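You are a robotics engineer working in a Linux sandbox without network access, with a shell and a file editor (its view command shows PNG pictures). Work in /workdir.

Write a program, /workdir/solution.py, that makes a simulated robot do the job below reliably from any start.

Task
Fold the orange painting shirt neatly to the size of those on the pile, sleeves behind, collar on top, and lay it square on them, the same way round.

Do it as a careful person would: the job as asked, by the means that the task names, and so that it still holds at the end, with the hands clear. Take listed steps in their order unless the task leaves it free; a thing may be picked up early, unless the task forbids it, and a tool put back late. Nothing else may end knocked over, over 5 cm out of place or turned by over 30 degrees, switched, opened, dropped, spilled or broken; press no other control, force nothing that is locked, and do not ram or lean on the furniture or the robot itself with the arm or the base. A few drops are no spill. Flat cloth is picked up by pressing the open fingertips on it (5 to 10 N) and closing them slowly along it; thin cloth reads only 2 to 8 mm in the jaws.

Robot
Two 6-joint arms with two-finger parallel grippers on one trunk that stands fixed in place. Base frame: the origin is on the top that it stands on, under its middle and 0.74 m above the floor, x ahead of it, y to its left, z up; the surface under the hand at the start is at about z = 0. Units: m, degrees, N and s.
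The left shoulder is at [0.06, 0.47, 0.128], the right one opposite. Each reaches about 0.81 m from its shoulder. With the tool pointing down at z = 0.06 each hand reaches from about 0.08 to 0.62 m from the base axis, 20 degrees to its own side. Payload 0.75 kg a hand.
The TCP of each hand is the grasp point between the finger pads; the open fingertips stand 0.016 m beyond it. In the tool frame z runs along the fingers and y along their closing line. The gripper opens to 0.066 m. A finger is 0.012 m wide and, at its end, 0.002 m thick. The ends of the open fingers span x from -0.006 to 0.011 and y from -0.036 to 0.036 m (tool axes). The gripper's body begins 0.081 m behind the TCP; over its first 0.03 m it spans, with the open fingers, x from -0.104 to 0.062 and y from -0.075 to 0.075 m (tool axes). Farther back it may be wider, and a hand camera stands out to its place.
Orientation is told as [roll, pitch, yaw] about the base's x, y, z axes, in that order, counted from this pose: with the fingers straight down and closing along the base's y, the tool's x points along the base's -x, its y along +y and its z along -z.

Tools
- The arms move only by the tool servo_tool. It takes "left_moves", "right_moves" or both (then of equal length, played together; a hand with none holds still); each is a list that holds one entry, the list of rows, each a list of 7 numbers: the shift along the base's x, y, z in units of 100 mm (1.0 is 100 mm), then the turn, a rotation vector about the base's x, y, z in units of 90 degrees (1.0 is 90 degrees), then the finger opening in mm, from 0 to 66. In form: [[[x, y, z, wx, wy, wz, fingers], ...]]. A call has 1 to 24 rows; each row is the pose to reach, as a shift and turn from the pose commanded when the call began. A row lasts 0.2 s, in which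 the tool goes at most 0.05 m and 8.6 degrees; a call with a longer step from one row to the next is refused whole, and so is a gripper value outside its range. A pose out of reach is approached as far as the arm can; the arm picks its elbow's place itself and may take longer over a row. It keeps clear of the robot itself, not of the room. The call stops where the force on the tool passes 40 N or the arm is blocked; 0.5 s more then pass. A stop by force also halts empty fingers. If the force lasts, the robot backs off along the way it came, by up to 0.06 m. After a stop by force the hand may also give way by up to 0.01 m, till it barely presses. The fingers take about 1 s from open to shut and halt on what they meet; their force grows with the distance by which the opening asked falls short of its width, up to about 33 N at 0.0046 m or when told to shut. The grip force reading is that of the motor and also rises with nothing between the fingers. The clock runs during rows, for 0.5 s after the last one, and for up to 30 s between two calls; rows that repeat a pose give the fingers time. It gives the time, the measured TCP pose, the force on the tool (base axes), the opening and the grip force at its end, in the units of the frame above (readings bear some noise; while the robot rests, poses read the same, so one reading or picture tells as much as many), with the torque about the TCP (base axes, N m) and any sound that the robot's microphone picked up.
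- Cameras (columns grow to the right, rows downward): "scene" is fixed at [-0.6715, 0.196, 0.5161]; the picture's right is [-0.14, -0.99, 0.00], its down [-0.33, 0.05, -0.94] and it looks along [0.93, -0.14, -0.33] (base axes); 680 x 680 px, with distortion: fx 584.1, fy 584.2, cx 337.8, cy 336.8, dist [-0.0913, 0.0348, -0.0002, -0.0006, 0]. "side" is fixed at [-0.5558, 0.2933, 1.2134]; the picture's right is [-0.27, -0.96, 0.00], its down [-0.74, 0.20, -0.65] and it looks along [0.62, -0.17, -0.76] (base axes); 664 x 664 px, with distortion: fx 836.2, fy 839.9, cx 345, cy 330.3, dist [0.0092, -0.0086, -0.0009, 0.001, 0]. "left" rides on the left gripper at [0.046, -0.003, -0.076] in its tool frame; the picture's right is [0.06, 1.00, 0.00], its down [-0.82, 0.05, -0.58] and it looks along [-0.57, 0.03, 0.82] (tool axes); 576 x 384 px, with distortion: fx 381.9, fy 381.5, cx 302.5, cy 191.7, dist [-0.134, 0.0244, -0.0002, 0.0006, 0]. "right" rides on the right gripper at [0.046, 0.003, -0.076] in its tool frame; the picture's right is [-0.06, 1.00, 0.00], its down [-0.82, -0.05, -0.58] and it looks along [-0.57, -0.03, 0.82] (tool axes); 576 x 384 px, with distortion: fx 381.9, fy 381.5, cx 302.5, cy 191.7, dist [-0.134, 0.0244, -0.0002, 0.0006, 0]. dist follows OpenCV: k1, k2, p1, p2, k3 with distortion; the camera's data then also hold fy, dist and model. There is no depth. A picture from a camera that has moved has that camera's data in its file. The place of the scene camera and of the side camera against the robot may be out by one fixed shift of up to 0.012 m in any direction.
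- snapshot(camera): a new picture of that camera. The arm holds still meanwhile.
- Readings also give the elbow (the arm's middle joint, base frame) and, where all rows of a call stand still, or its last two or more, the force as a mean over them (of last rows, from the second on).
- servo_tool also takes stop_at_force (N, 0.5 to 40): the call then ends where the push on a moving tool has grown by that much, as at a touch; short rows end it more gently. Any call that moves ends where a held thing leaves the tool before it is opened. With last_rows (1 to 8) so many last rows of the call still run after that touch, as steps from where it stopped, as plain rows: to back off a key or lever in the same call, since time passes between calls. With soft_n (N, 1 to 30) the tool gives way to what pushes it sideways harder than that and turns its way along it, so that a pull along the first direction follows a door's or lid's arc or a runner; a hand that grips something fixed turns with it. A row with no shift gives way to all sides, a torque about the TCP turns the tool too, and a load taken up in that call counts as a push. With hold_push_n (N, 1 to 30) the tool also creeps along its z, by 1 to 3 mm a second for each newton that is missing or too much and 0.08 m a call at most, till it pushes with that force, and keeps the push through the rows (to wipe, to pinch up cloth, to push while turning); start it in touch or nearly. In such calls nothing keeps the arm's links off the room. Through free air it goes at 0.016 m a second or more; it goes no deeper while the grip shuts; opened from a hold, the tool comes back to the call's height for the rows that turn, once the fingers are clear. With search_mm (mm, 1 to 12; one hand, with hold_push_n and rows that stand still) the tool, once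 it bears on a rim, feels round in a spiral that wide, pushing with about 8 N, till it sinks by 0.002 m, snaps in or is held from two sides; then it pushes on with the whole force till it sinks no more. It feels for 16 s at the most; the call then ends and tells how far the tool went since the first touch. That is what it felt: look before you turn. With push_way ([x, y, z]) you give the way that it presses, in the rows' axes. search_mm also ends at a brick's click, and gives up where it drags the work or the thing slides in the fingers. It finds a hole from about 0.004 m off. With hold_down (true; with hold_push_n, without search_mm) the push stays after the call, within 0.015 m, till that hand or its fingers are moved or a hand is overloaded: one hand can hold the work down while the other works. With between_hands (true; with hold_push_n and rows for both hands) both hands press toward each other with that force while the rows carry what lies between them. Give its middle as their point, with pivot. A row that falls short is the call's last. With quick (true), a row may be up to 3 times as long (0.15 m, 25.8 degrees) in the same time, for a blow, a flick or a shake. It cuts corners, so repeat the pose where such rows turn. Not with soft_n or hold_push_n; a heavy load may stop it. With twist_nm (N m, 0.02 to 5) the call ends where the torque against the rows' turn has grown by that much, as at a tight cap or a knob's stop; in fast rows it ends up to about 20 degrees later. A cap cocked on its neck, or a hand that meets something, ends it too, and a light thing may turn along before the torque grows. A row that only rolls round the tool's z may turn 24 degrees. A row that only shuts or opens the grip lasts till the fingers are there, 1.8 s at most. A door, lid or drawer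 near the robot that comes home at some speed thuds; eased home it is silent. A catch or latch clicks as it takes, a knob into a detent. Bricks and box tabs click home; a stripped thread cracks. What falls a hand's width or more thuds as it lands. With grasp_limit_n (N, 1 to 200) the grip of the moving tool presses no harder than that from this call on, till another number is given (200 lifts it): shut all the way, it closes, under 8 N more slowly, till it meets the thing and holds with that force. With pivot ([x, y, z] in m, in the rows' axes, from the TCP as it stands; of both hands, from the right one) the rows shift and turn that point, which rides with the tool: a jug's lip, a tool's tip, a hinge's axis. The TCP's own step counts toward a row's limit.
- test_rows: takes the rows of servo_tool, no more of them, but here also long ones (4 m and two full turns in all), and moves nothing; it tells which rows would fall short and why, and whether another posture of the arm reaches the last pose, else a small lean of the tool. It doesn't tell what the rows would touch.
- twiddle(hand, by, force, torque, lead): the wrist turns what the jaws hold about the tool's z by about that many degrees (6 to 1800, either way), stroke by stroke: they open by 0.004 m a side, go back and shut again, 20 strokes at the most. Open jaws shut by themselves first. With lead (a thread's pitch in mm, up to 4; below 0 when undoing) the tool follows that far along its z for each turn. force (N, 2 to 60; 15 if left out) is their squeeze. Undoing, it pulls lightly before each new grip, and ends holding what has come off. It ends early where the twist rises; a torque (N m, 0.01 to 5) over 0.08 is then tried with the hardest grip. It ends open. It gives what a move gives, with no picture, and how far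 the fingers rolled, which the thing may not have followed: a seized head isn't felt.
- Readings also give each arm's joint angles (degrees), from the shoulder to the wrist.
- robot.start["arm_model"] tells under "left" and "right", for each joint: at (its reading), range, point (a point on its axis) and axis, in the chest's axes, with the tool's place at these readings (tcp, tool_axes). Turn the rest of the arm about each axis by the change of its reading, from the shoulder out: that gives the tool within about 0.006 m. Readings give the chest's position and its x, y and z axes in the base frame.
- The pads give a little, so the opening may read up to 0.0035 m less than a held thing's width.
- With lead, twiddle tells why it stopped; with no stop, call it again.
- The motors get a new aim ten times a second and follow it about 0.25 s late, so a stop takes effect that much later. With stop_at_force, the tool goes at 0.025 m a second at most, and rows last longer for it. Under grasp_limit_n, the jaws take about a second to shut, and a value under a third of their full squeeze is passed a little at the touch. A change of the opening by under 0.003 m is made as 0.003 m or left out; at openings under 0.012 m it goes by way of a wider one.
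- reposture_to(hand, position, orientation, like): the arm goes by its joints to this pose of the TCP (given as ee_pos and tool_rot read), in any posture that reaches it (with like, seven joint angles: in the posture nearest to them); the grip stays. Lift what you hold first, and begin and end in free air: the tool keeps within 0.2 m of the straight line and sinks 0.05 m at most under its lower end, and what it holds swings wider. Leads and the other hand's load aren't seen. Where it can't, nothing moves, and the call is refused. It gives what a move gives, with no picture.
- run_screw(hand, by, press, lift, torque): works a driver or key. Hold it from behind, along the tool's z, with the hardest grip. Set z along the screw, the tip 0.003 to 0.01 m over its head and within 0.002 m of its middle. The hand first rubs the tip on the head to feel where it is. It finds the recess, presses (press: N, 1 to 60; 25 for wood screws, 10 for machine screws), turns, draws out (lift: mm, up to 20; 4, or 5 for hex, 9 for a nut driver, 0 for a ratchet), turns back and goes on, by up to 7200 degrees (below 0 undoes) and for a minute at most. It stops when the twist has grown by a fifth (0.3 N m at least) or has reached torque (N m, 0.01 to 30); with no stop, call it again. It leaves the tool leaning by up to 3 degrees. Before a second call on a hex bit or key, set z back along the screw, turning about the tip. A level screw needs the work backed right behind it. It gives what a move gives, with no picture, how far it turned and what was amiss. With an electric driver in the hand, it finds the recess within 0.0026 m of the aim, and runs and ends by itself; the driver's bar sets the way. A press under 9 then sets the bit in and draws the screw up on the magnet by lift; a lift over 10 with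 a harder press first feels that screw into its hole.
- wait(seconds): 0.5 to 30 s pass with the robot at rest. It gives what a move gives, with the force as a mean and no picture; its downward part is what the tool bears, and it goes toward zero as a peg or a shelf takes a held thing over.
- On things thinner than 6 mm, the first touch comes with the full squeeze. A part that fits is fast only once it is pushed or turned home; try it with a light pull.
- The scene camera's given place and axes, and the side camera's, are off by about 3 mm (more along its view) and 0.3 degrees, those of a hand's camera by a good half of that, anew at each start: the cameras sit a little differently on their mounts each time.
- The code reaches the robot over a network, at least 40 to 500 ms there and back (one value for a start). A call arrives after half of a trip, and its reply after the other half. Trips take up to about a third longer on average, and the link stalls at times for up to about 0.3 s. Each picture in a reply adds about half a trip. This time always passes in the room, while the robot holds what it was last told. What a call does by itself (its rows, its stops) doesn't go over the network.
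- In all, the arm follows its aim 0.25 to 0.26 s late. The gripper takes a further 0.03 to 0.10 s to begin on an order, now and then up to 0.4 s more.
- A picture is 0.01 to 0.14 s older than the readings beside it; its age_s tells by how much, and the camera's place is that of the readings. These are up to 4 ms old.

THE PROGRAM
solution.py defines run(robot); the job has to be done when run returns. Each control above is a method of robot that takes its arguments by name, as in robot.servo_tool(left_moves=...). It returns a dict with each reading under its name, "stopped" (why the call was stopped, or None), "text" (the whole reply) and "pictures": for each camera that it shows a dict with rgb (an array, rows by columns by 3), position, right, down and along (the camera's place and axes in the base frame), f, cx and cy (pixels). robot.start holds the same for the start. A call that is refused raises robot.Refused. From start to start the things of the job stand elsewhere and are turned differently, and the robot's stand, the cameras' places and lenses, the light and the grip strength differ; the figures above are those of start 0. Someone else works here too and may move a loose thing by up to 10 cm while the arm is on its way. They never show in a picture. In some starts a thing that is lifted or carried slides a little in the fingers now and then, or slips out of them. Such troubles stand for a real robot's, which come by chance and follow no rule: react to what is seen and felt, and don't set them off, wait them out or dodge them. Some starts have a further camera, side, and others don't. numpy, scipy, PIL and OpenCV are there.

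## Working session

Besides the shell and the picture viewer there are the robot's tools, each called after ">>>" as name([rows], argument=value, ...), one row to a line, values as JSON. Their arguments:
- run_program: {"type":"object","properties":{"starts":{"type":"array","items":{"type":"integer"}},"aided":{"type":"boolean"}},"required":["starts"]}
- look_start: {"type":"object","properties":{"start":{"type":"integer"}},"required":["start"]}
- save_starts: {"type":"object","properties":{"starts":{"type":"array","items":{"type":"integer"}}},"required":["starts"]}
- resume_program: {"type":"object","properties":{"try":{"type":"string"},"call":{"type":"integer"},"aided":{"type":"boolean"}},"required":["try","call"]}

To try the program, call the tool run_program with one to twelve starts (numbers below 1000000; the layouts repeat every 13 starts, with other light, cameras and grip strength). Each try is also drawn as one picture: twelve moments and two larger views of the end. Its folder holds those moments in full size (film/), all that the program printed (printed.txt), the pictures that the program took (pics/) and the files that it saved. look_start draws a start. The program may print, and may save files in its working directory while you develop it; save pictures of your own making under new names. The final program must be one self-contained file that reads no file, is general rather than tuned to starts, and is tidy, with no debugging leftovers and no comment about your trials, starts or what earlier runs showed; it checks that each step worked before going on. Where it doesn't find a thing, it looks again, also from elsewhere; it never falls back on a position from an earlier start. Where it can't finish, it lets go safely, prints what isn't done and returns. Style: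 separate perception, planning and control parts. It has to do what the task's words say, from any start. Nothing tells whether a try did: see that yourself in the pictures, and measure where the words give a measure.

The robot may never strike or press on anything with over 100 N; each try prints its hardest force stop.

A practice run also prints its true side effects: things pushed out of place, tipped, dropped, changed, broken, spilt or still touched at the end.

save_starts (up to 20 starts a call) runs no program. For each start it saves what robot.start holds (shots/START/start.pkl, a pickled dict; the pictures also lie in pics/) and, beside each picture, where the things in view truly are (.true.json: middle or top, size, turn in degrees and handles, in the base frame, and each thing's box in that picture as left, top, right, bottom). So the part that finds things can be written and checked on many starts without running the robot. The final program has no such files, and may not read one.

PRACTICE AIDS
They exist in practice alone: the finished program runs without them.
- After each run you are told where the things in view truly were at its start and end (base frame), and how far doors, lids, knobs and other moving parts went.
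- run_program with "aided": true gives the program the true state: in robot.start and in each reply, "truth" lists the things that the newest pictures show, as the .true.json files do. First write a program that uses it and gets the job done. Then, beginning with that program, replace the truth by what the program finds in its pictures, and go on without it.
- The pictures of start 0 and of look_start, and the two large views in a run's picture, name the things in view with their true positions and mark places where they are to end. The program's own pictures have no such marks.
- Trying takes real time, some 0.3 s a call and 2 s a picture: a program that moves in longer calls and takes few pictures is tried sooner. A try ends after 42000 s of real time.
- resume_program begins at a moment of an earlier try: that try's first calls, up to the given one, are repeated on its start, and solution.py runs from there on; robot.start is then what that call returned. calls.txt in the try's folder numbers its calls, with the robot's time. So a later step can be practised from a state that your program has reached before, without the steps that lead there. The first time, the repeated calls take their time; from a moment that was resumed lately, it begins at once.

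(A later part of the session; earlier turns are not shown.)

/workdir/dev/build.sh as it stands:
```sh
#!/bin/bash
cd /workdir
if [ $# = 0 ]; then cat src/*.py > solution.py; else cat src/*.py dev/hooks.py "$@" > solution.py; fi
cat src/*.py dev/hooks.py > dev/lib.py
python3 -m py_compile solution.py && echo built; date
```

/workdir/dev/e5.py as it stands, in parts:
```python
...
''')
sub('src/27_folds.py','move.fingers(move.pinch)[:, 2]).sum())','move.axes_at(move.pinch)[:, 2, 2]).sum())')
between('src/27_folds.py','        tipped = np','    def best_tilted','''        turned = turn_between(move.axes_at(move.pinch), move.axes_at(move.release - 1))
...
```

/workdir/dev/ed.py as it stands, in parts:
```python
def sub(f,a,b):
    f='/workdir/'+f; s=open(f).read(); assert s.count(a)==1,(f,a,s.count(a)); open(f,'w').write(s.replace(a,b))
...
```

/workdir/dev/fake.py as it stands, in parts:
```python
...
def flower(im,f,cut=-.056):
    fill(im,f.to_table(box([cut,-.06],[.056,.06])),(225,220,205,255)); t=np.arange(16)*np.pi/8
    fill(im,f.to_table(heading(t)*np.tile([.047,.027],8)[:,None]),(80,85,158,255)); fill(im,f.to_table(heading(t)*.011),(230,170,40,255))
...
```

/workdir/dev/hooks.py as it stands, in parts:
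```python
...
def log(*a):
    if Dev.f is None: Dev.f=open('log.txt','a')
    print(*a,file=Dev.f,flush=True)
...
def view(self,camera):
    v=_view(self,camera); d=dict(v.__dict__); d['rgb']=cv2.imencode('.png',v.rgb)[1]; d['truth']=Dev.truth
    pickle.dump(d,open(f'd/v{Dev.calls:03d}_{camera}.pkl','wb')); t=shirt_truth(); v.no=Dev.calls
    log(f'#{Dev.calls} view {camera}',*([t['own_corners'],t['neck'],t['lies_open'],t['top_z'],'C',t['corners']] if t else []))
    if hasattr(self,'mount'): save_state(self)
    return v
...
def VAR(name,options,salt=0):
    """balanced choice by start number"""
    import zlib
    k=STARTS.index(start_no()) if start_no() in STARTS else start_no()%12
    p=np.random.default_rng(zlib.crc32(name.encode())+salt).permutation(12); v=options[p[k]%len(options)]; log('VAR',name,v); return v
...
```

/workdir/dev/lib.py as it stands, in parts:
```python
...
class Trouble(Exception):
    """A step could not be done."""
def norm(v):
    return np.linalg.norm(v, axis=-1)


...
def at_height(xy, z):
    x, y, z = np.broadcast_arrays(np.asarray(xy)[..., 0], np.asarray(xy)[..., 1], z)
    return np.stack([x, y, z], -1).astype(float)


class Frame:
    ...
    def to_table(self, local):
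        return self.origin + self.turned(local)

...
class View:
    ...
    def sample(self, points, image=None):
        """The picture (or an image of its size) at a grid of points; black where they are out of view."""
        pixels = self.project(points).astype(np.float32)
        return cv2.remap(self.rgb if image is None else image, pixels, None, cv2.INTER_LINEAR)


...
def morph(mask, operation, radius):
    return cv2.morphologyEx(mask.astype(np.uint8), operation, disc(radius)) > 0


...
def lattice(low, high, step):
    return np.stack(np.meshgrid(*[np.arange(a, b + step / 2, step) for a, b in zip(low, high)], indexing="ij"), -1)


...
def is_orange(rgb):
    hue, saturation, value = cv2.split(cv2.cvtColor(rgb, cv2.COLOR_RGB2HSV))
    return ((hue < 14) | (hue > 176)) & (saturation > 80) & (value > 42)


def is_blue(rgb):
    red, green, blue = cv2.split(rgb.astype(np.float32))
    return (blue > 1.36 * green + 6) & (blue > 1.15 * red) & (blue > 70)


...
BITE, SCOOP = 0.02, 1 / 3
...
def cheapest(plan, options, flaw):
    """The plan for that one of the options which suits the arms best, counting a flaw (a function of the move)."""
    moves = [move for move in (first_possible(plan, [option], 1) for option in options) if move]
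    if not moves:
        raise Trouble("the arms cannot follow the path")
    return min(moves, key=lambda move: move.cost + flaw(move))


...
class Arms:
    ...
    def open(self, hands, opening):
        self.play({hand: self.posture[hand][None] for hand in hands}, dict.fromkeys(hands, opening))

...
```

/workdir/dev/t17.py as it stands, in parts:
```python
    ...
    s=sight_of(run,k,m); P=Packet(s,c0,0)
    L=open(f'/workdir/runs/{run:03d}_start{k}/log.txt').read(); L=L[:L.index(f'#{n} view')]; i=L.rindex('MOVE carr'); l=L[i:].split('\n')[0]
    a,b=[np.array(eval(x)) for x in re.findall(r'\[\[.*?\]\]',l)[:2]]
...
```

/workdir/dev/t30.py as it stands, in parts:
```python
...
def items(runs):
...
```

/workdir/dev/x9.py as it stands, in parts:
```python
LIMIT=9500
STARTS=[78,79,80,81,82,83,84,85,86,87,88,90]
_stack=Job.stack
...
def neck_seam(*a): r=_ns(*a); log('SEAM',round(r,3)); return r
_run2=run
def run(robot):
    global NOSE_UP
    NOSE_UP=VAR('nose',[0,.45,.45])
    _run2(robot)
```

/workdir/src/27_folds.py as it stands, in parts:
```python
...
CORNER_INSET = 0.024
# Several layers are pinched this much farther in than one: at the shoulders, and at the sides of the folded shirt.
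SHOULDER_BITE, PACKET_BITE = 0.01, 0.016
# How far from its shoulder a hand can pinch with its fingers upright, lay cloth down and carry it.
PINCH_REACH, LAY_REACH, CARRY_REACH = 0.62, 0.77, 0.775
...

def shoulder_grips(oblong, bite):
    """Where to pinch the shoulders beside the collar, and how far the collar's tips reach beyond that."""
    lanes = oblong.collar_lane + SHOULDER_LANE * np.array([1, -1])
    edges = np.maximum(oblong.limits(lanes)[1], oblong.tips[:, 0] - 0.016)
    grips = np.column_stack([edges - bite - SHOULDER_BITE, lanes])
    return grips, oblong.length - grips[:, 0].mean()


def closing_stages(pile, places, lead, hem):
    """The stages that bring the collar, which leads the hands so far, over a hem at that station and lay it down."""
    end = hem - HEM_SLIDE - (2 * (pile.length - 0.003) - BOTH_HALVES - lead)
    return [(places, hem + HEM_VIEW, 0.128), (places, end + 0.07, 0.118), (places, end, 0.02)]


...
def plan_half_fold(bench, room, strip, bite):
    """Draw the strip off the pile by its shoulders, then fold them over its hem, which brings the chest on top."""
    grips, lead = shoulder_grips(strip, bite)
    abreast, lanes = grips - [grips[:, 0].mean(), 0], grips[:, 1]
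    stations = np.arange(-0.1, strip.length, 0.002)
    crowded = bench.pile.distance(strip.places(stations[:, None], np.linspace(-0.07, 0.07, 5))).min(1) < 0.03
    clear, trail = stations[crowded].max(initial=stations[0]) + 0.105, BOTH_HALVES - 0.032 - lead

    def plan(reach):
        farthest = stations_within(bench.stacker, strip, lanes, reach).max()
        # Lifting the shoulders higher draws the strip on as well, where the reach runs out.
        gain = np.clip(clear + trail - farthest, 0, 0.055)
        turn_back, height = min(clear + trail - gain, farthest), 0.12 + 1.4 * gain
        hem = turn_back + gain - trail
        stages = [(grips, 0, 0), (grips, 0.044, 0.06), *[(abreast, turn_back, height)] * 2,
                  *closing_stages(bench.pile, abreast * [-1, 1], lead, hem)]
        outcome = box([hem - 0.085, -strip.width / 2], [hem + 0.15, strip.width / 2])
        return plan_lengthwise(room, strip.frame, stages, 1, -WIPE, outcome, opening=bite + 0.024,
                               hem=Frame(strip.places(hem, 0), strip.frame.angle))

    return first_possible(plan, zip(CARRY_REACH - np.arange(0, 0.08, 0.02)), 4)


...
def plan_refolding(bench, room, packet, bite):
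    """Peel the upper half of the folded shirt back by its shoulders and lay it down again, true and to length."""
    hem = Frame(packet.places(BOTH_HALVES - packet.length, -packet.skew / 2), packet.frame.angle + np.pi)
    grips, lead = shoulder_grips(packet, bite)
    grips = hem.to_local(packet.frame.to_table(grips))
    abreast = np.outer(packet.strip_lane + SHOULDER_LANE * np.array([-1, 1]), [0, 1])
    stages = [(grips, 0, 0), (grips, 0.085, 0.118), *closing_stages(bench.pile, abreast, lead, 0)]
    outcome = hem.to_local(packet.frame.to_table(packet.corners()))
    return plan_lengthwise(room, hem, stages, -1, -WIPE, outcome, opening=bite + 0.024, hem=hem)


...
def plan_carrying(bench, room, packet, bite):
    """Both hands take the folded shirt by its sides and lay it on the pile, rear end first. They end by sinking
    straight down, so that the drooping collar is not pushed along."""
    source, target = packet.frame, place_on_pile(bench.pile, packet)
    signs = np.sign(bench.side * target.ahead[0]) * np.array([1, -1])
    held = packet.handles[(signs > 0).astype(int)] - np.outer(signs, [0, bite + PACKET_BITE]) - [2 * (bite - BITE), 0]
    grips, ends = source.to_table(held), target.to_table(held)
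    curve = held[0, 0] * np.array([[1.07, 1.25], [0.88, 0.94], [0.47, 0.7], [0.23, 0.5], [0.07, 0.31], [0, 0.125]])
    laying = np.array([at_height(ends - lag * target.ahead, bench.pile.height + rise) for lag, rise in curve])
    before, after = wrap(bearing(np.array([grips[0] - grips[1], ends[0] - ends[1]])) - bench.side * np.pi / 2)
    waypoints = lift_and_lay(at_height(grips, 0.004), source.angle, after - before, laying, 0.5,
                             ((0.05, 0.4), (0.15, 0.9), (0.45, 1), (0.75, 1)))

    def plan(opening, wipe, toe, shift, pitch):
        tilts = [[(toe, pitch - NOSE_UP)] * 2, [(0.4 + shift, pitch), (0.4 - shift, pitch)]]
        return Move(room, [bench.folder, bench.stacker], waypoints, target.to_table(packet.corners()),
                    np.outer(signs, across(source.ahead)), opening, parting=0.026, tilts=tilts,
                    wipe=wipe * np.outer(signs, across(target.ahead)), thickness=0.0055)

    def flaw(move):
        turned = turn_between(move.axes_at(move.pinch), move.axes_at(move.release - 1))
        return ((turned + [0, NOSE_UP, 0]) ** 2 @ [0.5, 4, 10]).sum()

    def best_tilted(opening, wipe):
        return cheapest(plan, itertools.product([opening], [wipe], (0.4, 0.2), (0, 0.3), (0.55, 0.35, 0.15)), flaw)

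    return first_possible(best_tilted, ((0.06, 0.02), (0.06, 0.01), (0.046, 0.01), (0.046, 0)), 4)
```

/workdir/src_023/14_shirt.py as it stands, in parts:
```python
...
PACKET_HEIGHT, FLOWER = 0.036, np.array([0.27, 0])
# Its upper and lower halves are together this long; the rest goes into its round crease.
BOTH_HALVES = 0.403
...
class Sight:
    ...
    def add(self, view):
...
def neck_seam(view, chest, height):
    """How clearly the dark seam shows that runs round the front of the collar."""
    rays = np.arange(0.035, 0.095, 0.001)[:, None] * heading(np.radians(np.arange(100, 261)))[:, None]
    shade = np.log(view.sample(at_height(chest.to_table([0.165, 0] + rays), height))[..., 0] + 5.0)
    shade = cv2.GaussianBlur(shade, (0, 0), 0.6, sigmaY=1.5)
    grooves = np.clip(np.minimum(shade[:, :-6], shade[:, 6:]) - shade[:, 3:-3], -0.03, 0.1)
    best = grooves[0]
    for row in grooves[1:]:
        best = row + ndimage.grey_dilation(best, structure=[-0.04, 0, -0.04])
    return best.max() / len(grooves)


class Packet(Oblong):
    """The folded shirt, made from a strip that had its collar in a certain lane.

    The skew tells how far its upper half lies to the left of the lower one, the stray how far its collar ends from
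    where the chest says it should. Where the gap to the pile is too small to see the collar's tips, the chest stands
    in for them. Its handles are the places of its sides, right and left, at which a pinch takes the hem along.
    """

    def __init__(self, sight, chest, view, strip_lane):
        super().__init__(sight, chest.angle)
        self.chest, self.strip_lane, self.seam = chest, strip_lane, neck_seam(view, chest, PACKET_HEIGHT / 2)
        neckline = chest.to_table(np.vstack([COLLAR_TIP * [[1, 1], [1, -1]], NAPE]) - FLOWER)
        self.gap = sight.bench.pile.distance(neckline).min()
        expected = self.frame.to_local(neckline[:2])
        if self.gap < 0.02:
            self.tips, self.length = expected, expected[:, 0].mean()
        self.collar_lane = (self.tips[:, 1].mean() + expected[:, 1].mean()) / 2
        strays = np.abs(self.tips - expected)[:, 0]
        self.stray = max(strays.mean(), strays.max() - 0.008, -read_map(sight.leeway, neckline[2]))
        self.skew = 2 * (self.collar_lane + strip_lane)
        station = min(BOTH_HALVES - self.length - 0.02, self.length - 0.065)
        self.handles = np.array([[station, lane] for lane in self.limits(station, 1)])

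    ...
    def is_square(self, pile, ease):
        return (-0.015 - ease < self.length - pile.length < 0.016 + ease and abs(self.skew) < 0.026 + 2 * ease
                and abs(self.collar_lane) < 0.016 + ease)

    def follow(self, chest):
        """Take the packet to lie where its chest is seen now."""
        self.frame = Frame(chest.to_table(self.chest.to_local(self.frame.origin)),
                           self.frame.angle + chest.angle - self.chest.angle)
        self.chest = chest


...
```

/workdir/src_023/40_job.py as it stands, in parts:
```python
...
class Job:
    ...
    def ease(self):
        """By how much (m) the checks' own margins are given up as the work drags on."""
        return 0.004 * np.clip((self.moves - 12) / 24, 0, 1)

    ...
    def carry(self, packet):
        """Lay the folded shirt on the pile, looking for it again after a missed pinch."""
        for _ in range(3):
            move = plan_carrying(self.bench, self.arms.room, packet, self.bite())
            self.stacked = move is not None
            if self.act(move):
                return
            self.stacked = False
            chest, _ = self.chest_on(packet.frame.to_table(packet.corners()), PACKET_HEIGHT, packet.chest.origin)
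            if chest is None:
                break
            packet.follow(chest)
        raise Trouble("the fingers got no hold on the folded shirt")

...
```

```bash
cd /workdir; cat dev/t33.py dev/t30.py dev/t31.py dev/t32.py dev/ld.py; sed -n 1,125p src/12_bench.py
```

```text
from ld import *
R=pickle.load(open('/tmp/prints.pkl','rb')); xy=lattice([-.07,-.11],[.19,.11],.001)
def warp(rgb):
    parts=blobs(morph(~is_orange(rgb),cv2.MORPH_OPEN,2)&(np.abs(xy[...,1])<.075)&(np.abs(xy[...,0]-.025)<.055),1)
    m=ndimage.binary_fill_holes(parts[0]); c=max(cv2.findContours(m.astype(np.uint8),cv2.RETR_EXTERNAL,cv2.CHAIN_APPROX_NONE)[0],key=len)[:,0]
    P=xy[c[:,1],c[:,0]]; P=P[P[:,0]>-.025]
    def res(p): return np.abs(Frame(p[:2],p[2]*20).to_local(P)).max(1)-.055-p[3]
    f=least_squares(lambda p:np.r_[res(p),8*p[3]],np.zeros(4),x_scale=.01); r=res(f.x)
    return np.sqrt((r**2).mean())*1e3,np.percentile(np.abs(res(np.r_[0,0,0,f.x[3]])),95)*1e3
def shade(rgb):
    zone=(np.abs(xy[...,1])<.066)&(xy[...,0]>-.02)&(xy[...,0]<.135)&(norm(xy-[.165,0])>.075)
    o=morph(is_orange(rgb),cv2.MORPH_ERODE,3)&zone
    L=np.log(rgb[...,0]+5.); w=o.astype(float); g=lambda s:cv2.GaussianBlur(L*w,(0,0),s)/(cv2.GaussianBlur(w,(0,0),s)+1e-6)
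    d=(g(2)-g(12))[o]; return d.std()*100
if __name__=='__main__':
    key=int(sys.argv[1]); piled=int(sys.argv[2])
    S=[(x,(*warp(x[5]),shade(x[5]))) for x in R if x[3]==piled]; S.sort(key=lambda s:s[1][key])
    cv2.imwrite('/workdir/v/a.png',mont([x[5][::-1,::-1,::-1].copy() for x,_ in S],12,160,[' '.join(f'{v:.1f}' for v in m)+f' z{x[4]*1e3:.0f}' for x,m in S]))
from ld import *
import re
def items(runs):
    for run in runs:
      for D in sorted(glob.glob(f'/workdir/runs/{run:03d}_start*/')):
        k=int(re.search(r'start(\d+)',D).group(1)); v=None
        for l in open(D+'log.txt'):
            if re.match(r'#\d+ view',l): v=l
            if l.startswith(('PACKET','TOP')) and ' C ' in v:
                n=int(re.match(r'#(\d+)',v).group(1)); top=float(re.search(r'(\S+) C ',v).group(1)); piled=l.startswith('TOP')
                V=vw(run,k,n); H=PACKET_HEIGHT+.036*piled
                near=np.array(next(t for t in V.truth if 'painting' in t['name'])['corners'])[:,:2].mean(0)
                c=find_chest(V,H,near)
                if c: yield run,k,n,piled,top-.042*piled,V,c,H
if __name__=='__main__':
    R=[(r,k,n,p,t,V.sample(at_height(c.to_table(lattice([-.07,-.11],[.19,.11],.001)),H))) for r,k,n,p,t,V,c,H in items(map(int,sys.argv[1:]))]
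    pickle.dump(R,open('/tmp/prints.pkl','wb')); print(len(R),sum(x[3] for x in R))
    R=sorted([x for x in R if not x[3]],key=lambda x:x[4])
    cv2.imwrite('/workdir/v/a.png',mont([x[5][::-1,::-1,::-1].copy() for x in R],14,140,[f'{x[1]}:{x[2]} {x[4]*1e3:.0f}' for x in R]))
from ld import *
import re,ast
lab=dict(x.split('=') for x in '78:261=v 78:466=L 79:207=l 79:365=L 79:543=- 80:276=R 80:535=R 80:722=R 81:218=- 81:453=V 82:153=V 82:348=v 82:494=v 83:163=R 83:338=R 83:590=R 84:172=R 84:424=R 84:624=R 85:184=- 85:350=- 85:464=l 86:209=r 86:475=V 87:187=- 87:346=R 87:512=V 88:200=R 88:404=- 88:616=L 90:194=L 54:155=R 64:344=R 74:155=X'.split())
for run in (21,22,23):
  for D in sorted(glob.glob(f'/workdir/runs/{run:03d}_start*/')):
    k=int(re.search(r'start(\d+)',D).group(1)); L=open(D+'log.txt').read().split('\n')
    for i,l in enumerate(L):
        if not l.startswith('MOVE half_fold'): continue
        seg=L[i+1:i+60]; j=next((n for n,x in enumerate(seg) if x.startswith('held')),None)
        if j is None or 'True' not in seg[j]: continue
        pk=next((x for x in seg[j:] if x.startswith('PACKET')),None)
        if not pk: continue
        tw=[x for x in L[:i] if x.startswith('TOWED')][-1]; m=re.search(r'\[ *(\S+) +(\S+?) *\] (\S+) L (\S+)',tw); x,y,an,Ln=map(float,m.groups()); F=Frame([x,y],np.radians(an))
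        v=[x for x in seg[j:seg.index(pk)] if ' view ' in x][-1]; no=re.match(r'#(\d+)',v).group(1)
        P=[(re.search(r'PINCH (\w)',x).group(1),float(re.search(r' w ([\d.]+)',x).group(1)),F.to_local(np.array(re.search(r'\[(.*?)\]',x).group(1).split(),float)[:2])) for x in seg[:j] if 'PINCH' in x]
        P.sort(key=lambda p:p[2][1]) # packet's left first
        hem=next(x for x in seg[:j] if x.startswith('HEM'))
        print(f'{k}:{no}',lab.get(f'{k}:{no}','-'),*[f'{h} w{w} in{(Ln-p[0])*1e3:.0f} y{p[1]*1e3:.0f} |' for h,w,p in P],hem[3:].split('true')[0],re.search(r'skew \S+',pk).group(0))
from ld import *
import re,ast
R=[]
for run in map(int,sys.argv[1:]):
  for D in sorted(glob.glob(f'/workdir/runs/{run:03d}_start*/')):
    k=int(re.search(r'start(\d+)',D).group(1)); L=open(D+'log.txt').read().split('\n')
    for i,l in enumerate(L):
        if not l.startswith('MOVE half_fold'): continue
        seg=L[i+1:i+60]; j=next((n for n,x in enumerate(seg) if x.startswith(('held','LETGO'))),None)
        if j is None: continue
        tw=[x for x in L[:i] if x.startswith('TOWED')]
        if not tw: continue
        tw=tw[-1]; m=re.search(r'\[ *(\S+) +(\S+?) *\] (\S+) L (\S+)',tw); x,y,an,Ln=map(float,m.groups()); F=Frame([x,y],np.radians(an))
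        tips=np.array(re.search(r'tips \[(.*?)\]',tw).group(1).split(),float).reshape(2,2)
        for x in seg[:j]:
            if 'PINCH' not in x: continue
            h=re.search(r'PINCH (\w)',x).group(1); w=float(re.search(r' w ([\d.]+)',x).group(1)); P=np.array(re.search(r'\[(.*?)\]',x).group(1).split(),float); p=F.to_local(P[:2])
            t=tips[0 if p[1]>0 else 1]; far=(h=='r')==(an>0)
            R.append((run,k,far,(t[0]-p[0])*1e3,abs(p[1]-tips[:,1].mean())*1e3,abs(p[1])*1e3,P[2]*1e3,w))
R=np.array(R)
im=np.full((700,1500,3),255,np.uint8)
for c,col in enumerate((4,5,6)):
  for r in R:
    x=int((r[col]-(45 if col<6 else -8))*(12 if col<6 else 20))+500*c; y=int((r[3]-10)*14)
    cv2.putText(im,f'{r[7]:.0f}',(x,y),0,.55,(0,0,255) if r[7]<1.7 else (0,140,0) if r[2] else (255,0,0),2 if r[7]<1.7 else 1)
  for v in range(10,60,10): cv2.putText(im,f'in{v}',(500*c,(v-10)*14),0,.4,(0,0,0))
  for v in (range(50,86,5) if col<6 else range(-6,15,3)): cv2.putText(im,f'{v}',(int((v-(45 if col<6 else -8))*(12 if col<6 else 20))+500*c,690),0,.4,(0,0,0))
cv2.imwrite('/workdir/v/a.png',im)
for run in set(R[:,0]):
  for far in (0,1):
    S=R[(R[:,0]==run)&(R[:,2]==far)]; print(run,'stacker' if far else 'folder',len(S),'miss',(S[:,7]<1.7).sum(),S[:,3:].mean(0).round(1))
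import sys,glob,pickle,os
sys.path.insert(0,'/workdir/dev')
from lib import *
from mont import mont
def ldv(f):
    d=pickle.load(open(f,'rb')); v=View.__new__(View); v.__dict__.update(d); v.rgb=cv2.imdecode(d['rgb'],1); return v
def vw(run,k,n): return ldv(glob.glob(f'/workdir/runs/{run:03d}_start{k}/d/v{n:03d}_*.pkl')[0])
def patch(v,c,ang,w,h,z=.004,s=.001):
    """picture up = heading ang"""
    i,j=np.indices((int(h/s),int(w/s))); u=heading(ang)
    P=np.asarray(c)[:2]+((h/2-i*s)[...,None])*u+((w/2-j*s)[...,None])*across(u)
    return v.sample(at_height(P,z))[...,::-1].copy()
def grid(a,step=50):
    a=a.copy(); a[::step,::3]=(0,255,255); a[::3,::step]=(0,255,255); return a
def sight_of(run,k,n):
    nos,h,b=pickle.load(open(f'/workdir/runs/{run:03d}_start{k}/d/look{n:03d}.pkl','rb'))
    s=Sight(unpack_bench(b),h)
    for i in nos: s.add(vw(run,k,i))
    return s
def looks(run):
    import re
    return sorted((int(re.search(r'start(\d+)',f).group(1)),int(re.search(r'look(\d+)',f).group(1))) for f in glob.glob(f'/workdir/runs/{run:03d}_start*/d/look*.pkl'))
def cached(run):
    """(k,n,sight,truth) for all looks"""
    import zlib
    out=[]; os.makedirs('/tmp/c',exist_ok=True)
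    for k,n in looks(run):
        f=f'/tmp/c/{run}_{k}_{n}.z'
        if not os.path.exists(f):
            s=sight_of(run,k,n); t=next((t for t in s.views[-1].truth or [] if 'painting' in t['name']),None)
            open(f,'wb').write(zlib.compress(pickle.dumps((s.rgb,s.quality.astype(np.float16),s.height,pack_bench(s.bench),t)),1))
        rgb,q,h,b,t=pickle.loads(zlib.decompress(open(f,'rb').read()))
        s=Sight(unpack_bench(b),h); s.rgb=rgb; s.quality=q.astype(float); s.trace_cloth()
        yield k,n,s,t
# ======================================================================================
# Perception: the pile and the table
# ======================================================================================

USUAL_PILE_HEIGHT = 0.036
FLOWER_TO_COLLAR = 0.18
# The rounded rear end and sides of a shirt on the pile reach this much farther than they are seen to from above.
ROUND_END, ROUND_SIDES = 0.013, 0.004
TABLE_HALF_WIDTH = 0.55


def find_chest(view, height, near=None):
    """The frame of a folded shirt's top (from its flower toward its collar), or None."""
    flower = find_flower(view, height, near)
    if flower is None:
        return None
    angles = np.radians(np.arange(0, 360, 2.5))
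    rings = at_height(flower + np.arange(0.028, 0.042, 0.001)[:, None, None] * heading(angles), height)
    if view.sample(rings, clear_of_fingers(view)).min() < 255:
        return None
    petal = np.angle(-(view.sample(rings)[..., 1] * np.exp(8j * angles)).sum()) / 8
    frames = [Frame(flower, wrap(petal + i * np.pi / 4)) for i in range(8)]
    shoulders = lattice([0.075, -0.065], [0.14, 0.065], 0.005)
    shares = [is_orange(view.sample(at_height(frame.to_table(shoulders), height))).mean() for frame in frames]
    return frames[np.argmax(shares)] if max(shares) > 0.85 else None


def measure_top(view, chest, height):
    """How far a folded shirt reaches behind its flower and how wide it is; None unless it is seen whole."""
    local = lattice([-0.12, -0.15], [0.22, 0.15], CELL)
    points = at_height(chest.to_table(local), height)
    cloth = blobs(is_orange(view.sample(points)), 1)[0]
    clear = view.sample(points, clear_of_fingers(view)) == 255
    if not ndimage.binary_erosion(clear, iterations=2)[cloth].all():
        return None
    band = cloth[np.abs(local[:, 0, 0] - 0.1) < 0.03]
    width = 2 * CELL * min(np.median(half.sum(1)) for half in np.array_split(band, 2, axis=1))
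    return ROUND_END - np.percentile(local[cloth][:, 0], 0.3), ROUND_SIDES + width


class Pile:
    """The folded shirts. Their frame lies at the top one's flower and heads toward its collar."""

    def __init__(self, frame, height, tail, width):
        self.frame, self.height, self.tail, self.width = frame, height, tail, width
        self.length = tail + FLOWER_TO_COLLAR

    def corners(self, margin=0.0):
        half = self.width / 2 + margin
        return self.frame.to_table(box([-self.tail - margin, -half], [FLOWER_TO_COLLAR + margin, half]))

    def distance(self, xy):
        middle = [(FLOWER_TO_COLLAR - self.tail) / 2, 0]
        excess = np.abs(self.frame.to_local(xy) - middle) - [self.length / 2, self.width / 2]
        return norm(np.maximum(excess, 0)) + np.minimum(excess.max(-1), 0)

    def shadow(self, view, height):
        """The cells of the plane at that height which the pile covers or hides from the camera."""
        corners, camera = self.corners(0.014), view.position
        cast = camera[:2] + (corners - camera[:2]) * (camera[2] - height) / (camera[2] - self.height)
        return polygon_mask(hull(np.vstack([corners, cast])))


def find_pile(views, height, near=None):
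    """The pile, placed by the view that looks most steeply down on it, or None."""
    found = []
    for view in views:
        chest = find_chest(view, height, near)
        size = chest and measure_top(view, chest, height)
        if size and 0.02 < size[0] < 0.1 and 0.14 < size[1] < 0.25:
            found.append((unit(view.position - at_height(chest.origin, height))[2], chest, size))
    if not found:
        return None
    _, chest, _ = max(found, key=lambda entry: entry[0])
    return Pile(chest, height, *np.percentile([size for _, _, size in found], 25, axis=0))


def find_table_ends(views):
    """The x of the table's back and front ends, each with whether a wall may stand there."""
    steps, counts, falls = (np.zeros(MAP_SHAPE[0]) for _ in range(3))
    points, rows = at_height(MAP_XY, 0), MAP_XY[:, 0, 0]
    for view in views:
        rgb = view.sample(points)
        usable = (view.sample(points, clear_of_fingers(view)) == 255) & ~is_orange(rgb)
        usable &= (unit(view.position - points)[..., 2] > 0.5) & (np.abs(MAP_XY[..., 1]) < 0.4)
        usable = morph(usable, cv2.MORPH_ERODE, 10)
        shade = cv2.blur(np.log(rgb.mean(-1) + 8), (9, 1))
        steps += (usable & (np.ptp([np.roll(shade, i, 0) for i in range(-3, 4)], axis=0) > 0.1)).sum(1)
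        falls += (usable & (np.abs(np.roll(shade, 8, 0) - np.roll(shade, -8, 0)) > 0.5)).sum(1)
        counts += usable.sum(1)
    steps, falls = steps / (counts + 10), falls / (counts + 10)
    ends = []
    for outward in (np.nonzero(rows < -0.02)[0][::-1], np.nonzero(rows > 0.3)[0]):
        edge = outward[steps[outward] > 0.6]
        if len(edge):
            edge = edge[np.abs(edge - edge[0]) <= 8]
            ends.append((rows[edge].mean(), falls[edge].mean() < 0.5))
        else:
            ends.append((rows[[outward[0], *outward[counts[outward] > 30]][-1]], True))
    return ends


class Bench:
    """The table with the pile. The folder is the hand on the free half, the stacker the one beside the pile."""

    def __init__(self, pile, ends):
        self.pile = pile
        (self.back, wall_behind), (self.front, wall_ahead) = ends
        self.walls = self.back - (0 if wall_behind else 0.2), self.front + (0 if wall_ahead else 0.25)
        self.folder = "left" if pile.corners().mean(0)[1] < 0 else "right"
        self.stacker = OTHER[self.folder]
        self.side = SIDE[self.folder]

    def on_table(self, xy):
        """How far points lie inside the table's rim."""
        x, y = np.moveaxis(xy, -1, 0)
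        return np.minimum(np.minimum(x - self.back, self.front - x), TABLE_HALF_WIDTH - np.abs(y))

    def clearance(self, xy):
        """How far points are from what stands on the table or beside it."""
        return np.min([norm(xy) - MAST_FOOT, self.pile.distance(xy) - 0.012,
                       xy[..., 0] - self.walls[0], self.walls[1] - xy[..., 0],
                       *[norm(xy - SHOULDER[hand][:2]) - ARM_FOOT for hand in HANDS]], 0)
```

```bash
cd /workdir/dev; cat > /tmp/e1.py <<'EOF'
import sys; sys.path.insert(0,'/workdir/dev')
from ed import *
sub('src/14_shirt.py','''class Packet(Oblong):''','''def ripple(view, chest, height):
    """How uneven the chest is (1 at a low ridge), by its shading and by how far the flower is out of shape."""
    local = lattice([-0.034, -0.07], [0.14, 0.07], 0.001)
    rgb = view.sample(at_height(chest.to_table(local), height))
    shade, orange, petals = np.log(rgb[..., 1] + 5.0), is_orange(rgb), is_blue(rgb)[:69, 36:105]
    plain, waves = (local[..., 0] > -0.02) & (norm(local - NECK_MIDDLE) > 0.075), []
    for colour in (orange, ~orange & (rgb.min(-1) > 0.75 * rgb.max(-1))):
        mask = morph(colour, cv2.MORPH_ERODE, 3) & plain
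        fine, coarse = (np.divide(*[ndimage.gaussian_filter(layer * mask, width, mode="constant")[mask]
                                    for layer in (shade, 1.0)]) for width in (2, 12))
        waves.append(fine - coarse)
    return max(np.concatenate(waves).std() / 0.033, (petals ^ np.rot90(petals)).mean() / 0.16)


class Packet(Oblong):''')
sub('src/14_shirt.py','chest.to_table([0.165, 0] + rays)','chest.to_table(NECK_MIDDLE + rays)')
sub('src/14_shirt.py','''# Its upper and lower halves''','''# The neckline curves round this place, as seen from the flower.
NECK_MIDDLE = np.array([0.165, 0])
# Its upper and lower halves''')
EOF
python3 /tmp/e1.py; ./build.sh dev/x9.py; cat > t36.py <<'EOF'
from t30 import *
import re
out={}
for r,k,n,p,t,V,c,H in items(map(int,sys.argv[1:])):
    L=open(f'/workdir/runs/{r:03d}_start{k}/log.txt').read()
    pre=L[:L.index(f'#{n} view')]; mv=re.findall(r'MOVE (\w+)',pre)[-1][:4]
    out.setdefault((r,k),[]).append(f'{mv}:{n}={ripple(V,c,H):.2f}')
for k,v in out.items(): print(k,*v)
EOF
./py t36.py 21 22 23
```

```text
built
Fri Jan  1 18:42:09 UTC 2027
(21, 52) half:168=0.53 refo:183=0.47 carr:192=0.71
(21, 53) half:229=0.53 carr:238=0.70
(21, 54) half:155=1.07 carr:164=0.93
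(21, 55) half:368=0.63 carr:377=0.91
(21, 56) half:183=0.92 half:310=0.56
(21, 58) half:145=0.75 carr:154=0.87
(21, 59) half:151=0.76 carr:160=1.31
(21, 62) half:291=0.69 carr:300=1.26
(21, 63) half:169=0.71
(21, 64) half:344=1.39
(22, 66) half:259=0.56
(22, 67) half:165=0.76 carr:177=0.92 carr:186=1.91
(22, 68) half:150=0.62 half:310=0.91
(22, 69) half:172=1.07 carr:181=1.08
(22, 72) half:263=0.57 carr:272=1.27
(22, 74) half:155=1.68 carr:167=1.81 carr:176=1.82
(22, 76) half:180=0.99 carr:192=0.96
(23, 78) half:261=1.06 refo:278=0.85 refo:295=0.79 half:466=1.21 refo:481=0.77 carr:501=1.12
(23, 79) half:207=0.89 carr:237=1.45 half:365=1.50 carr:385=1.30 half:543=0.84 carr:563=1.02
(23, 80) half:276=1.36 carr:296=1.03 half:535=1.15 carr:555=1.31 half:722=1.79
(23, 81) half:218=0.99 carr:239=1.21 half:453=1.65 carr:473=0.88
(23, 82) half:153=1.25 carr:173=1.23 half:348=0.74 carr:368=1.06 half:494=1.01 carr:514=1.19
(23, 83) half:163=1.58 carr:184=2.30 half:338=1.95 refo:350=1.85 half:590=1.32 carr:619=1.62
(23, 84) half:172=1.55 half:424=1.47 refo:439=0.63 carr:460=1.07 half:624=1.56
(23, 85) half:184=0.80 half:350=0.78 refo:365=0.78 half:464=0.87 carr:485=0.90
(23, 86) half:209=1.38 carr:229=1.39 half:475=1.18 carr:495=1.02
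(23, 87) half:187=0.76 half:346=1.19 carr:366=1.58 half:512=1.80
(23, 88) half:200=2.27 carr:221=2.01 half:404=0.75 carr:425=1.03 half:616=1.35
(23, 90) half:194=1.07 carr:215=0.73
```

```bash
cd /workdir/dev; cat > /tmp/e2.py <<'EOF'
import sys; sys.path.insert(0,'/workdir/dev')
from ed import *
F='src/27_folds.py'
sub(F,'''# Several layers are pinched this much farther in than one: at the shoulders, and at the sides of the folded shirt.
SHOULDER_BITE, PACKET_BITE = 0.01, 0.016
''','''# The sides of the folded shirt are pinched this much farther in than a single layer.
PACKET_BITE = 0.016
# Pinches at the shoulders, as depth and opening: the slight one keeps the chest smoother, the deep one is surer.
SLIGHT_PINCH, DEEP_PINCH = (0.014, 0.039), (0.03, 0.044)
''')
sub(F,'def shoulder_grips(oblong, bite):','def shoulder_grips(oblong, depth):')
sub(F,'edges - bite - SHOULDER_BITE','edges - depth')
sub(F,'(2 * (pile.length - 0.003) - BOTH_HALVES - lead)','(2 * (pile.length + 0.001) - BOTH_HALVES - lead)')
sub(F,'''    grips, lead = shoulder_grips(strip, bite)
''','''    depth, opening = SLIGHT_PINCH if bite == BITE else np.add(DEEP_PINCH, bite - BITE - 0.005)
    grips, lead = shoulder_grips(strip, depth)
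''')
sub(F,'''outcome, opening=bite + 0.024,
''','''outcome, opening=opening,
''')
sub(F,'''    grips, lead = shoulder_grips(packet, bite)
''','''    depth, opening = np.add(DEEP_PINCH, bite - BITE)
    grips, lead = shoulder_grips(packet, depth)
''')
sub(F,'opening=bite + 0.024, hem=hem','opening=opening, hem=hem')
sub(F,'[[1.07, 1.25], [0.88, 0.94],','[[1.15, 1.25], [0.96, 0.94],')
sub(F,'''        return cheapest(plan, itertools.product([opening], [wipe], (0.4, 0.2), (0, 0.3), (0.55, 0.35, 0.15)), flaw)
''','''        options = itertools.product([opening], [wipe], (0.4, 0.2), (0, 0.3), (0.55, 0.35, 0.15))
        return cheapest(plan, options, flaw)
''')
F='src/14_shirt.py'
sub(F,'''        self.chest, self.strip_lane, self.seam = chest, strip_lane, neck_seam(view, chest, PACKET_HEIGHT / 2)
''','''        self.chest, self.strip_lane = chest, strip_lane
        self.seam, self.ripple = neck_seam(view, chest, PACKET_HEIGHT / 2), ripple(view, chest, PACKET_HEIGHT)
''')
sub(F,'''        return (-0.015 - ease < self.length - pile.length < 0.016 + ease and abs(self.skew) < 0.026 + 2 * ease
                and abs(self.collar_lane) < 0.016 + ease)
''','''        """Whether its upper half lies true, smooth and to length on the lower one."""
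        return (-0.009 - ease < self.length - pile.length < 0.014 + ease and abs(self.skew) < 0.026 + 2 * ease
                and abs(self.collar_lane) < 0.016 + ease and self.ripple < 1.1 + 100 * ease)
''')
F='src/40_job.py'
sub(F,'''        packet.follow(chest)
        target,''','''        if ripple(view, chest, pile.height + PACKET_HEIGHT) > 1.5 + 100 * self.ease():
            raise Trouble("its chest is not smooth")
        packet.follow(chest)
        target,''')
F='dev/x9.py'
sub(F,'STARTS=[78,79,80,81,82,83,84,85,86,87,88,90]','STARTS=[92,93,96,97,102,103,105,106,109,91,94,95]')
sub(F,'''    global NOSE_UP
    NOSE_UP=VAR('nose',[0,.45,.45])
''','''    global SLIGHT_PINCH
    SLIGHT_PINCH=(VAR('slight',[.012,.016]),.039)
''')
sub(F,'_run2=run','''_rp=ripple
def ripple(*a): r=_rp(*a); log('RIPPLE',round(r,2)); return r
_run2=run''')
EOF
python3 /tmp/e2.py; ./build.sh dev/x9.py; awk 'length>120' ../src/*.py; for k in 92 93 96 97 102 103 105 106 109 91 94 95; do echo -n "$k:$((k%13)) "; done; echo; cat tr.sh fakeall.sh fsum.sh; time ./tr.sh 2>&1 | tail -30
```

```text
built
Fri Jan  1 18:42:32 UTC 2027
92:1 93:2 96:5 97:6 102:11 103:12 105:1 106:2 109:5 91:0 94:3 95:4 
#!/bin/bash
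cd /workdir/dev; export OMP_NUM_THREADS=1 OPENBLAS_NUM_THREADS=1; (./py t_reach.py 0 1 2 3 4 5 6 > /tmp/a.txt 2>&1 & ./py t_reach.py 7 8 9 10 11 12 > /tmp/b.txt 2>&1; wait); cat /tmp/a.txt /tmp/b.txt | sed 's/tilt/t/g; s/ tw-\?[0-3]\b//g; s/cost //; s/ n [0-9]*//; s/ 0\./ ./g; s/r0\././g' | tr -d '\n' | sed 's/\([0-9]* lay\)/\n\1/g'; echo
#!/bin/bash
export OMP_NUM_THREADS=1 OPENBLAS_NUM_THREADS=1
cd /workdir; echo ${@:-0 1 2 3 4 5 6 7 8 9 10 11 12} | xargs -n1 -P2 python3 dev/fake.py 2>&1 | tail -40 | tr '\n' ';' | sed 's/; /\n /g'; echo
#!/bin/bash
for d in /tmp/runs/fake_start*; do echo ${d##*start}: $(grep -h "^VAR\|^MOVE\|noplan\|LETGO\|TRANSFER\|held False" $d/log.txt | awk '{print $1=="MOVE"? substr($2,1,4) : ($1=="noplan"? "!" substr($2,1,4) : ($1=="VAR"? $2"="$3$4 : ($1=="held"? "MISS" : "["substr($0,index($0,":")+1,70)"]")))}' | tr '\n' ' ' | cut -c1-${2:-420}); done
  
0 lay [ .28 -0.02] 100.0  tow .24 .06 | r .55 t12 .41 t12 | l .52 t12 .74 t54 tw-11  fold h .20 gap -0.005 .16 | r .62 t31 .46 t16 | l .40 t11 .57 t11  refold 2.29 | l .58 t8 .57 t33 tw10 | r .44 t26 .44 t11  carry .52 | l (p-8 t23 w2) (p19 t42 w-13) (p19 t42 w-13) | r (p-3 t23 w-2) (p36 t7 w2) (p36 t7 w2) rel [[-17,30,4],[-17,40,-7]]  clear .03  
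1 lay [ .22 -0.1 ] 95.0  tow .18 .05 | r .45 t12 .32 t12 | l .58 t17 .73 t54 tw-10  fold h .12 gap .044 .26 | r .61 t23 tw7 .39 t6 | l .38 t11 .59 t12  refold .15 | r .44 t11 .44 t11 | l .58 t26 .58 t27  carry .54 | l (p-0 t23 w2) (p19 t42 w-13) (p19 t42 w-13) | r (p-22 t24 w-2) (p16 t5 w4) (p1 t-1 w12) rel [[-17,23,0],[-20,30,6]]  clear .04  
2 lay [0.24 .08] -100.0  tow .19 .05 | r .57 t17 .73 t53 tw8 | l .48 t12 .36 t12  fold h .14 gap .049 .18 | r .37 t11 .57 t11 | l .61 t20 .41 t11  refold 1.47 | l .39 t30 .41 t16 | r .59 t1 .59 t33 tw-8  carry .05 | r (p-21 t24 w7) (p8 t40 w-4) (p8 t40 w-4) | l (p-31 t25 w-7) (p9 t6 w0) (p9 t6 w0) rel [[-17,29,7],[-17,40,-3]]  clear .02  
3 lay [ .22 -0.12] 90.0  tow .17 .07 | r .42 t12 .30 t12 | l .59 t19 .73 t55 tw-11  fold h .12 gap .039 .31 | r .61 t28 tw7 .37 t6 | l .41 t11 .62 t17  refold .21 | r .42 t11 .42 t11 | l .60 t21 .59 t9  carry 1.35 | l (p2 t11 w2) (p5 t61 w-12) (p9 t53 w-11) | r (p-28 t10 w14) (p15 t23 w4) (p15 t23 w4) rel [[-43,10,-4],[12,38,-23]]  clear .01  
4 lay [ .26 -0.06] 95.0  tow .22 .05 | r .50 t12 .36 t12 | l .54 t12 .74 t54 tw-12  fold h .20 gap .033 .18 | r .62 t30 tw7 .44 t16 | l .41 t11 .57 t11  refold 2.74 | l .59 t6 .57 t24 | r .43 t15 .43 t11  carry .73 | l (p-6 t23 w4) (p18 t42 w-9) (p22 t46 w-11) | r (p-23 t24 w-4) (p20 t6 w1) (p20 t6 w1) rel [[-20,29,5],[-17,43,-6]]  clear .04  
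5 lay [0.24 .06] -100.0  tow .21 .05 | r .55 t12 .73 t53 tw9 | l .49 t12 .37 t12  fold h .14 gap .030 .15 | r .38 t11 .57 t11 | l .61 t21 .41 t11  refold 1.64 | l .40 t18 .41 t11 | r .59 t1 .58 t36 tw-10  carry .42 | r (p-17 t23 w2) (p-0 t64 w-29) (p12 t54 w-18) | l (p-13 t23 w-2) (p21 t6 w2) (p12 t6 w2) rel [[-33,31,4],[-17,30,-4]]  clear .03  
6 lay [0.22 .1 ] -95.0  tow .18 .05 | r .58 t17 .73 t54 tw10 | l .44 t12 .32 t12  fold h .13 gap .045 .26 | r .38 t11 .59 t12 | l .61 t23 tw-7 .40 t6  refold .09 | r .58 t6 .57 t6 | l .45 t16 .46 t16  carry .09 | r (p-21 t24 w7) (p6 t46 w-4) (p8 t40 w-4) | l (p-31 t25 w-7) (p9 t6 w0) (p9 t6 w0) rel [[-17,29,7],[-17,40,-3]]  clear .02  
7 lay [ .24 -0.08] 95.0  tow .20 .05 | r .47 t12 .34 t12 | l .56 t12 .74 t54 tw-11  fold h .18 gap .048 .19 | r .61 t25 tw7 .43 t11 | l .40 t11 .57 t11  refold 2.24 | l .59 t6 .58 t25 | r .41 t26 .42 t16  carry .53 | l (p-10 t23 w4) (p8 t40 w-9) (p8 t40 w-9) | r (p-28 t25 w-4) (p20 t6 w1) (p20 t6 w1) rel [[-17,21,0],[-17,48,-7]]  clear .02  
8 lay [ .22 -0.12] 90.0  tow .17 .07 | r .42 t12 .30 t12 | l .59 t19 .73 t55 tw-11  fold h .12 gap .046 .31 | r .61 t28 tw7 .38 t6 | l .41 t11 .61 t15  refold .14 | r .42 t11 .42 t11 | l .59 t21 .59 t8  carry .73 | l (p5 t23 w2) (p24 t48 w-16) (p24 t44 w-14) | r (p-22 t24 w-2) (p26 t6 w2) (p27 t6 w2) rel [[-19,23,-1],[-16,48,-9]]  clear .02  
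9 lay [ .22 -0.12] 90.0  tow .17 .07 | r .42 t12 .30 t12 | l .59 t19 .73 t55 tw-11  fold h .13 gap .046 .35 | r .61 t28 tw7 .39 t6 | l .41 t11 .60 t14  refold .10 | r .43 t11 .43 t11 | l .59 t17 .58 t7  carry .76 | l (p5 t23 w2) (p30 t46 w-14) (p32 t52 w-18) | r (p-22 t24 w-2) (p26 t6 w2) (p25 t6 w2) rel [[-24,32,3],[-16,47,-9]]  clear .03  
10 lay [ .26 -0.06] 95.0  tow .22 .05 | r .50 t12 .36 t12 | l .54 t12 .74 t54 tw-12  fold h .20 gap .047 .18 | r .62 t30 tw7 .44 t16 | l .41 t11 .57 t11  refold 2.82 | l .59 t6 .58 t24 | r .43 t15 .43 t11  carry .98 | l (p-12 t12 w1) (p13 t52 w-17) (p19 t42 w-13) | r (p-32 t12 w-1) (p26 t6 w2) (p26 t6 w2) rel [[-31,33,3],[-5,58,-6]]  clear .01  
11 lay [0.26 .04] -100.0  tow .23 .05 | r .53 t12 .74 t54 tw10 | l .52 t12 .38 t12  fold h .20 gap .032 .15 | r .39 t11 .55 t11 | l .62 t26 .45 t16  refold 1.67 | l .44 t20 .45 t11 | r .57 t18 .57 t36 tw-10  carry .04 | r (p-27 t25 w7) (p8 t23 w-2) (p8 t23 w-2) | l (p-31 t25 w-7) (p8 t23 w2) (p8 t23 w2) rel [[0,36,7],[-1,39,-8]]  clear .02  
12 lay [0.26 .02] -110.0  tow .23 .38 | r .52 t12 .73 t49 tw9 | l .55 t12 .43 t12  fold h .12 gap .028 .11 | r .35 t11 .60 t14 | l .61 t26 .40 t26  refold .77 | r .61 t14 tw-10 .60 t15 | l .50 t28 .51 t16  carry .14 | r (p-6 t23 w4) (p13 t49 w-8) (p18 t42 w-9) | l (p-19 t24 w-4) (p20 t6 w1) (p20 t6 w1) rel [[-17,27,4],[-17,40,-5]]  clear .03
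real	1m7.864s
user	1m53.649s
sys	0m9.759s
```

```bash
cd /workdir/dev; rm -rf /tmp/runs/fake_start*; time ./fakeall.sh; ./fsum.sh 0 300
```

```text
The shirt lies on the pile.;0 ok 31;Not done: the shirt is not folded and on the pile, as the shirt was not found.;1 ok 91;Not done: the shirt is not folded and on the pile, as the shirt was not found.;2 ok 90;Not done: the shirt is not folded and on the pile, as the pile of folded shirts was not found.;4 ok 35;Not done: the shirt is not folded and on the pile, as the shirt was not found.;3 ok 97;Not done: the shirt is not folded and on the pile, as the shirt was not found.;5 ok 94;dev time limit;6 ok 71;Not done: the shirt is not folded and on the pile, as the shirt was not found.;7 ok 82;Not done: the shirt is not folded and on the pile, as the shirt was not found.;8 ok 84;Not done: the shirt is not folded and on the pile, as the shirt was not found.;9 ok 87;Not done: the shirt is not folded and on the pile, as the shirt was not found.;10 ok 88;The shirt lies on the pile.;11 ok 59;Not done: the shirt is not folded and on the pile, as the shirt was not found.;12 ok 82;
0: slight=0.012 draw draw stre spre spre side side towi !half half refo carr
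1: slight=0.012 draw draw stre spre spre side side towi !half half refo carr [ the shirt does not lie square on the pile] clea [ the shirt was not found] [ the shirt was not found] [ the shirt was not found] [ the shirt was not found] [ the shirt was not found] [ the shirt was not found] [ the shirt wa
10: slight=0.016 draw draw stre spre spre side side towi !half half refo carr [ the shirt does not lie square on the pile] clea [ the shirt was not found] [ the shirt was not found] [ the shirt was not found] [ the shirt was not found] [ the shirt was not found] [ the shirt was not found] [ the shirt wa
11: slight=0.012 draw draw stre spre spre side side towi !half half refo carr [ the shirt does not lie square on the pile] clea !draw !draw !draw !draw draw draw stre spre side side towi !half half refo carr
12: slight=0.012 draw draw stre spre spre side side towi !half half refo carr [ the shirt does not lie square on the pile] clea [ the shirt was not found] [ the shirt was not found] [ the shirt was not found] [ the shirt was not found] [ the shirt was not found] [ the shirt was not found] [ the shirt wa
2: slight=0.016 draw draw stre spre spre side side towi !half half refo carr [ the shirt does not lie square on the pile] clea [ the shirt was not found] [ the shirt was not found] [ the shirt was not found] [ the shirt was not found] [ the shirt was not found] [ the shirt was not found] [ the shirt wa
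3: slight=0.012 draw draw stre spre spre side side towi !half half refo carr [ the shirt does not lie square on the pile] clea [ the shirt was not found] [ the shirt was not found] [ the shirt was not found] [ the shirt was not found] [ the shirt was not found] [ the shirt was not found] [ the shirt wa
4: slight=0.012 [ the pile of folded shirts was not found] [ the pile of folded shirts was not found] [ the pile of folded shirts was not found] [ the pile of folded shirts was not found] [ the pile of folded shirts was not found] [ the pile of folded shirts was not found] [ the pile of folded shirts w
5: slight=0.016 draw draw stre spre spre side side towi !half half refo carr [ the shirt does not lie square on the pile] clea [ the shirt was not found] [ the shirt was not found] [ the shirt was not found] [ the shirt was not found] [ the shirt was not found] [ the shirt was not found] [ the shirt wa
6: slight=0.012 draw draw stre spre spre side side towi !half half refo carr [ the shirt does not lie square on the pile] clea !draw !draw !draw draw draw stre spre side side towi !half half refo carr [ the shirt does not lie square on the pile] clea !draw !draw !draw
7: slight=0.016 draw draw stre spre spre side side towi !half half refo carr [ the shirt does not lie square on the pile] clea [ the shirt was not found] [ the shirt was not found] [ the shirt was not found] [ the shirt was not found] [ the shirt was not found] [ the shirt was not found] [ the shirt wa
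8: slight=0.016 draw draw stre spre spre side side towi !half half refo carr [ the shirt does not lie square on the pile] clea [ the shirt was not found] [ the shirt was not found] [ the shirt was not found] [ the shirt was not found] [ the shirt was not found] [ the shirt was not found] [ the shirt wa
9: slight=0.016 draw draw stre spre spre side side towi !half half refo carr [ the shirt does not lie square on the pile] clea [ the shirt was not found] [ the shirt was not found] [ the shirt was not found] [ the shirt was not found] [ the shirt was not found] [ the shirt was not found] [ the shirt wa
real	8m36.548s
user	14m15.292s
sys	1m47.579s
```

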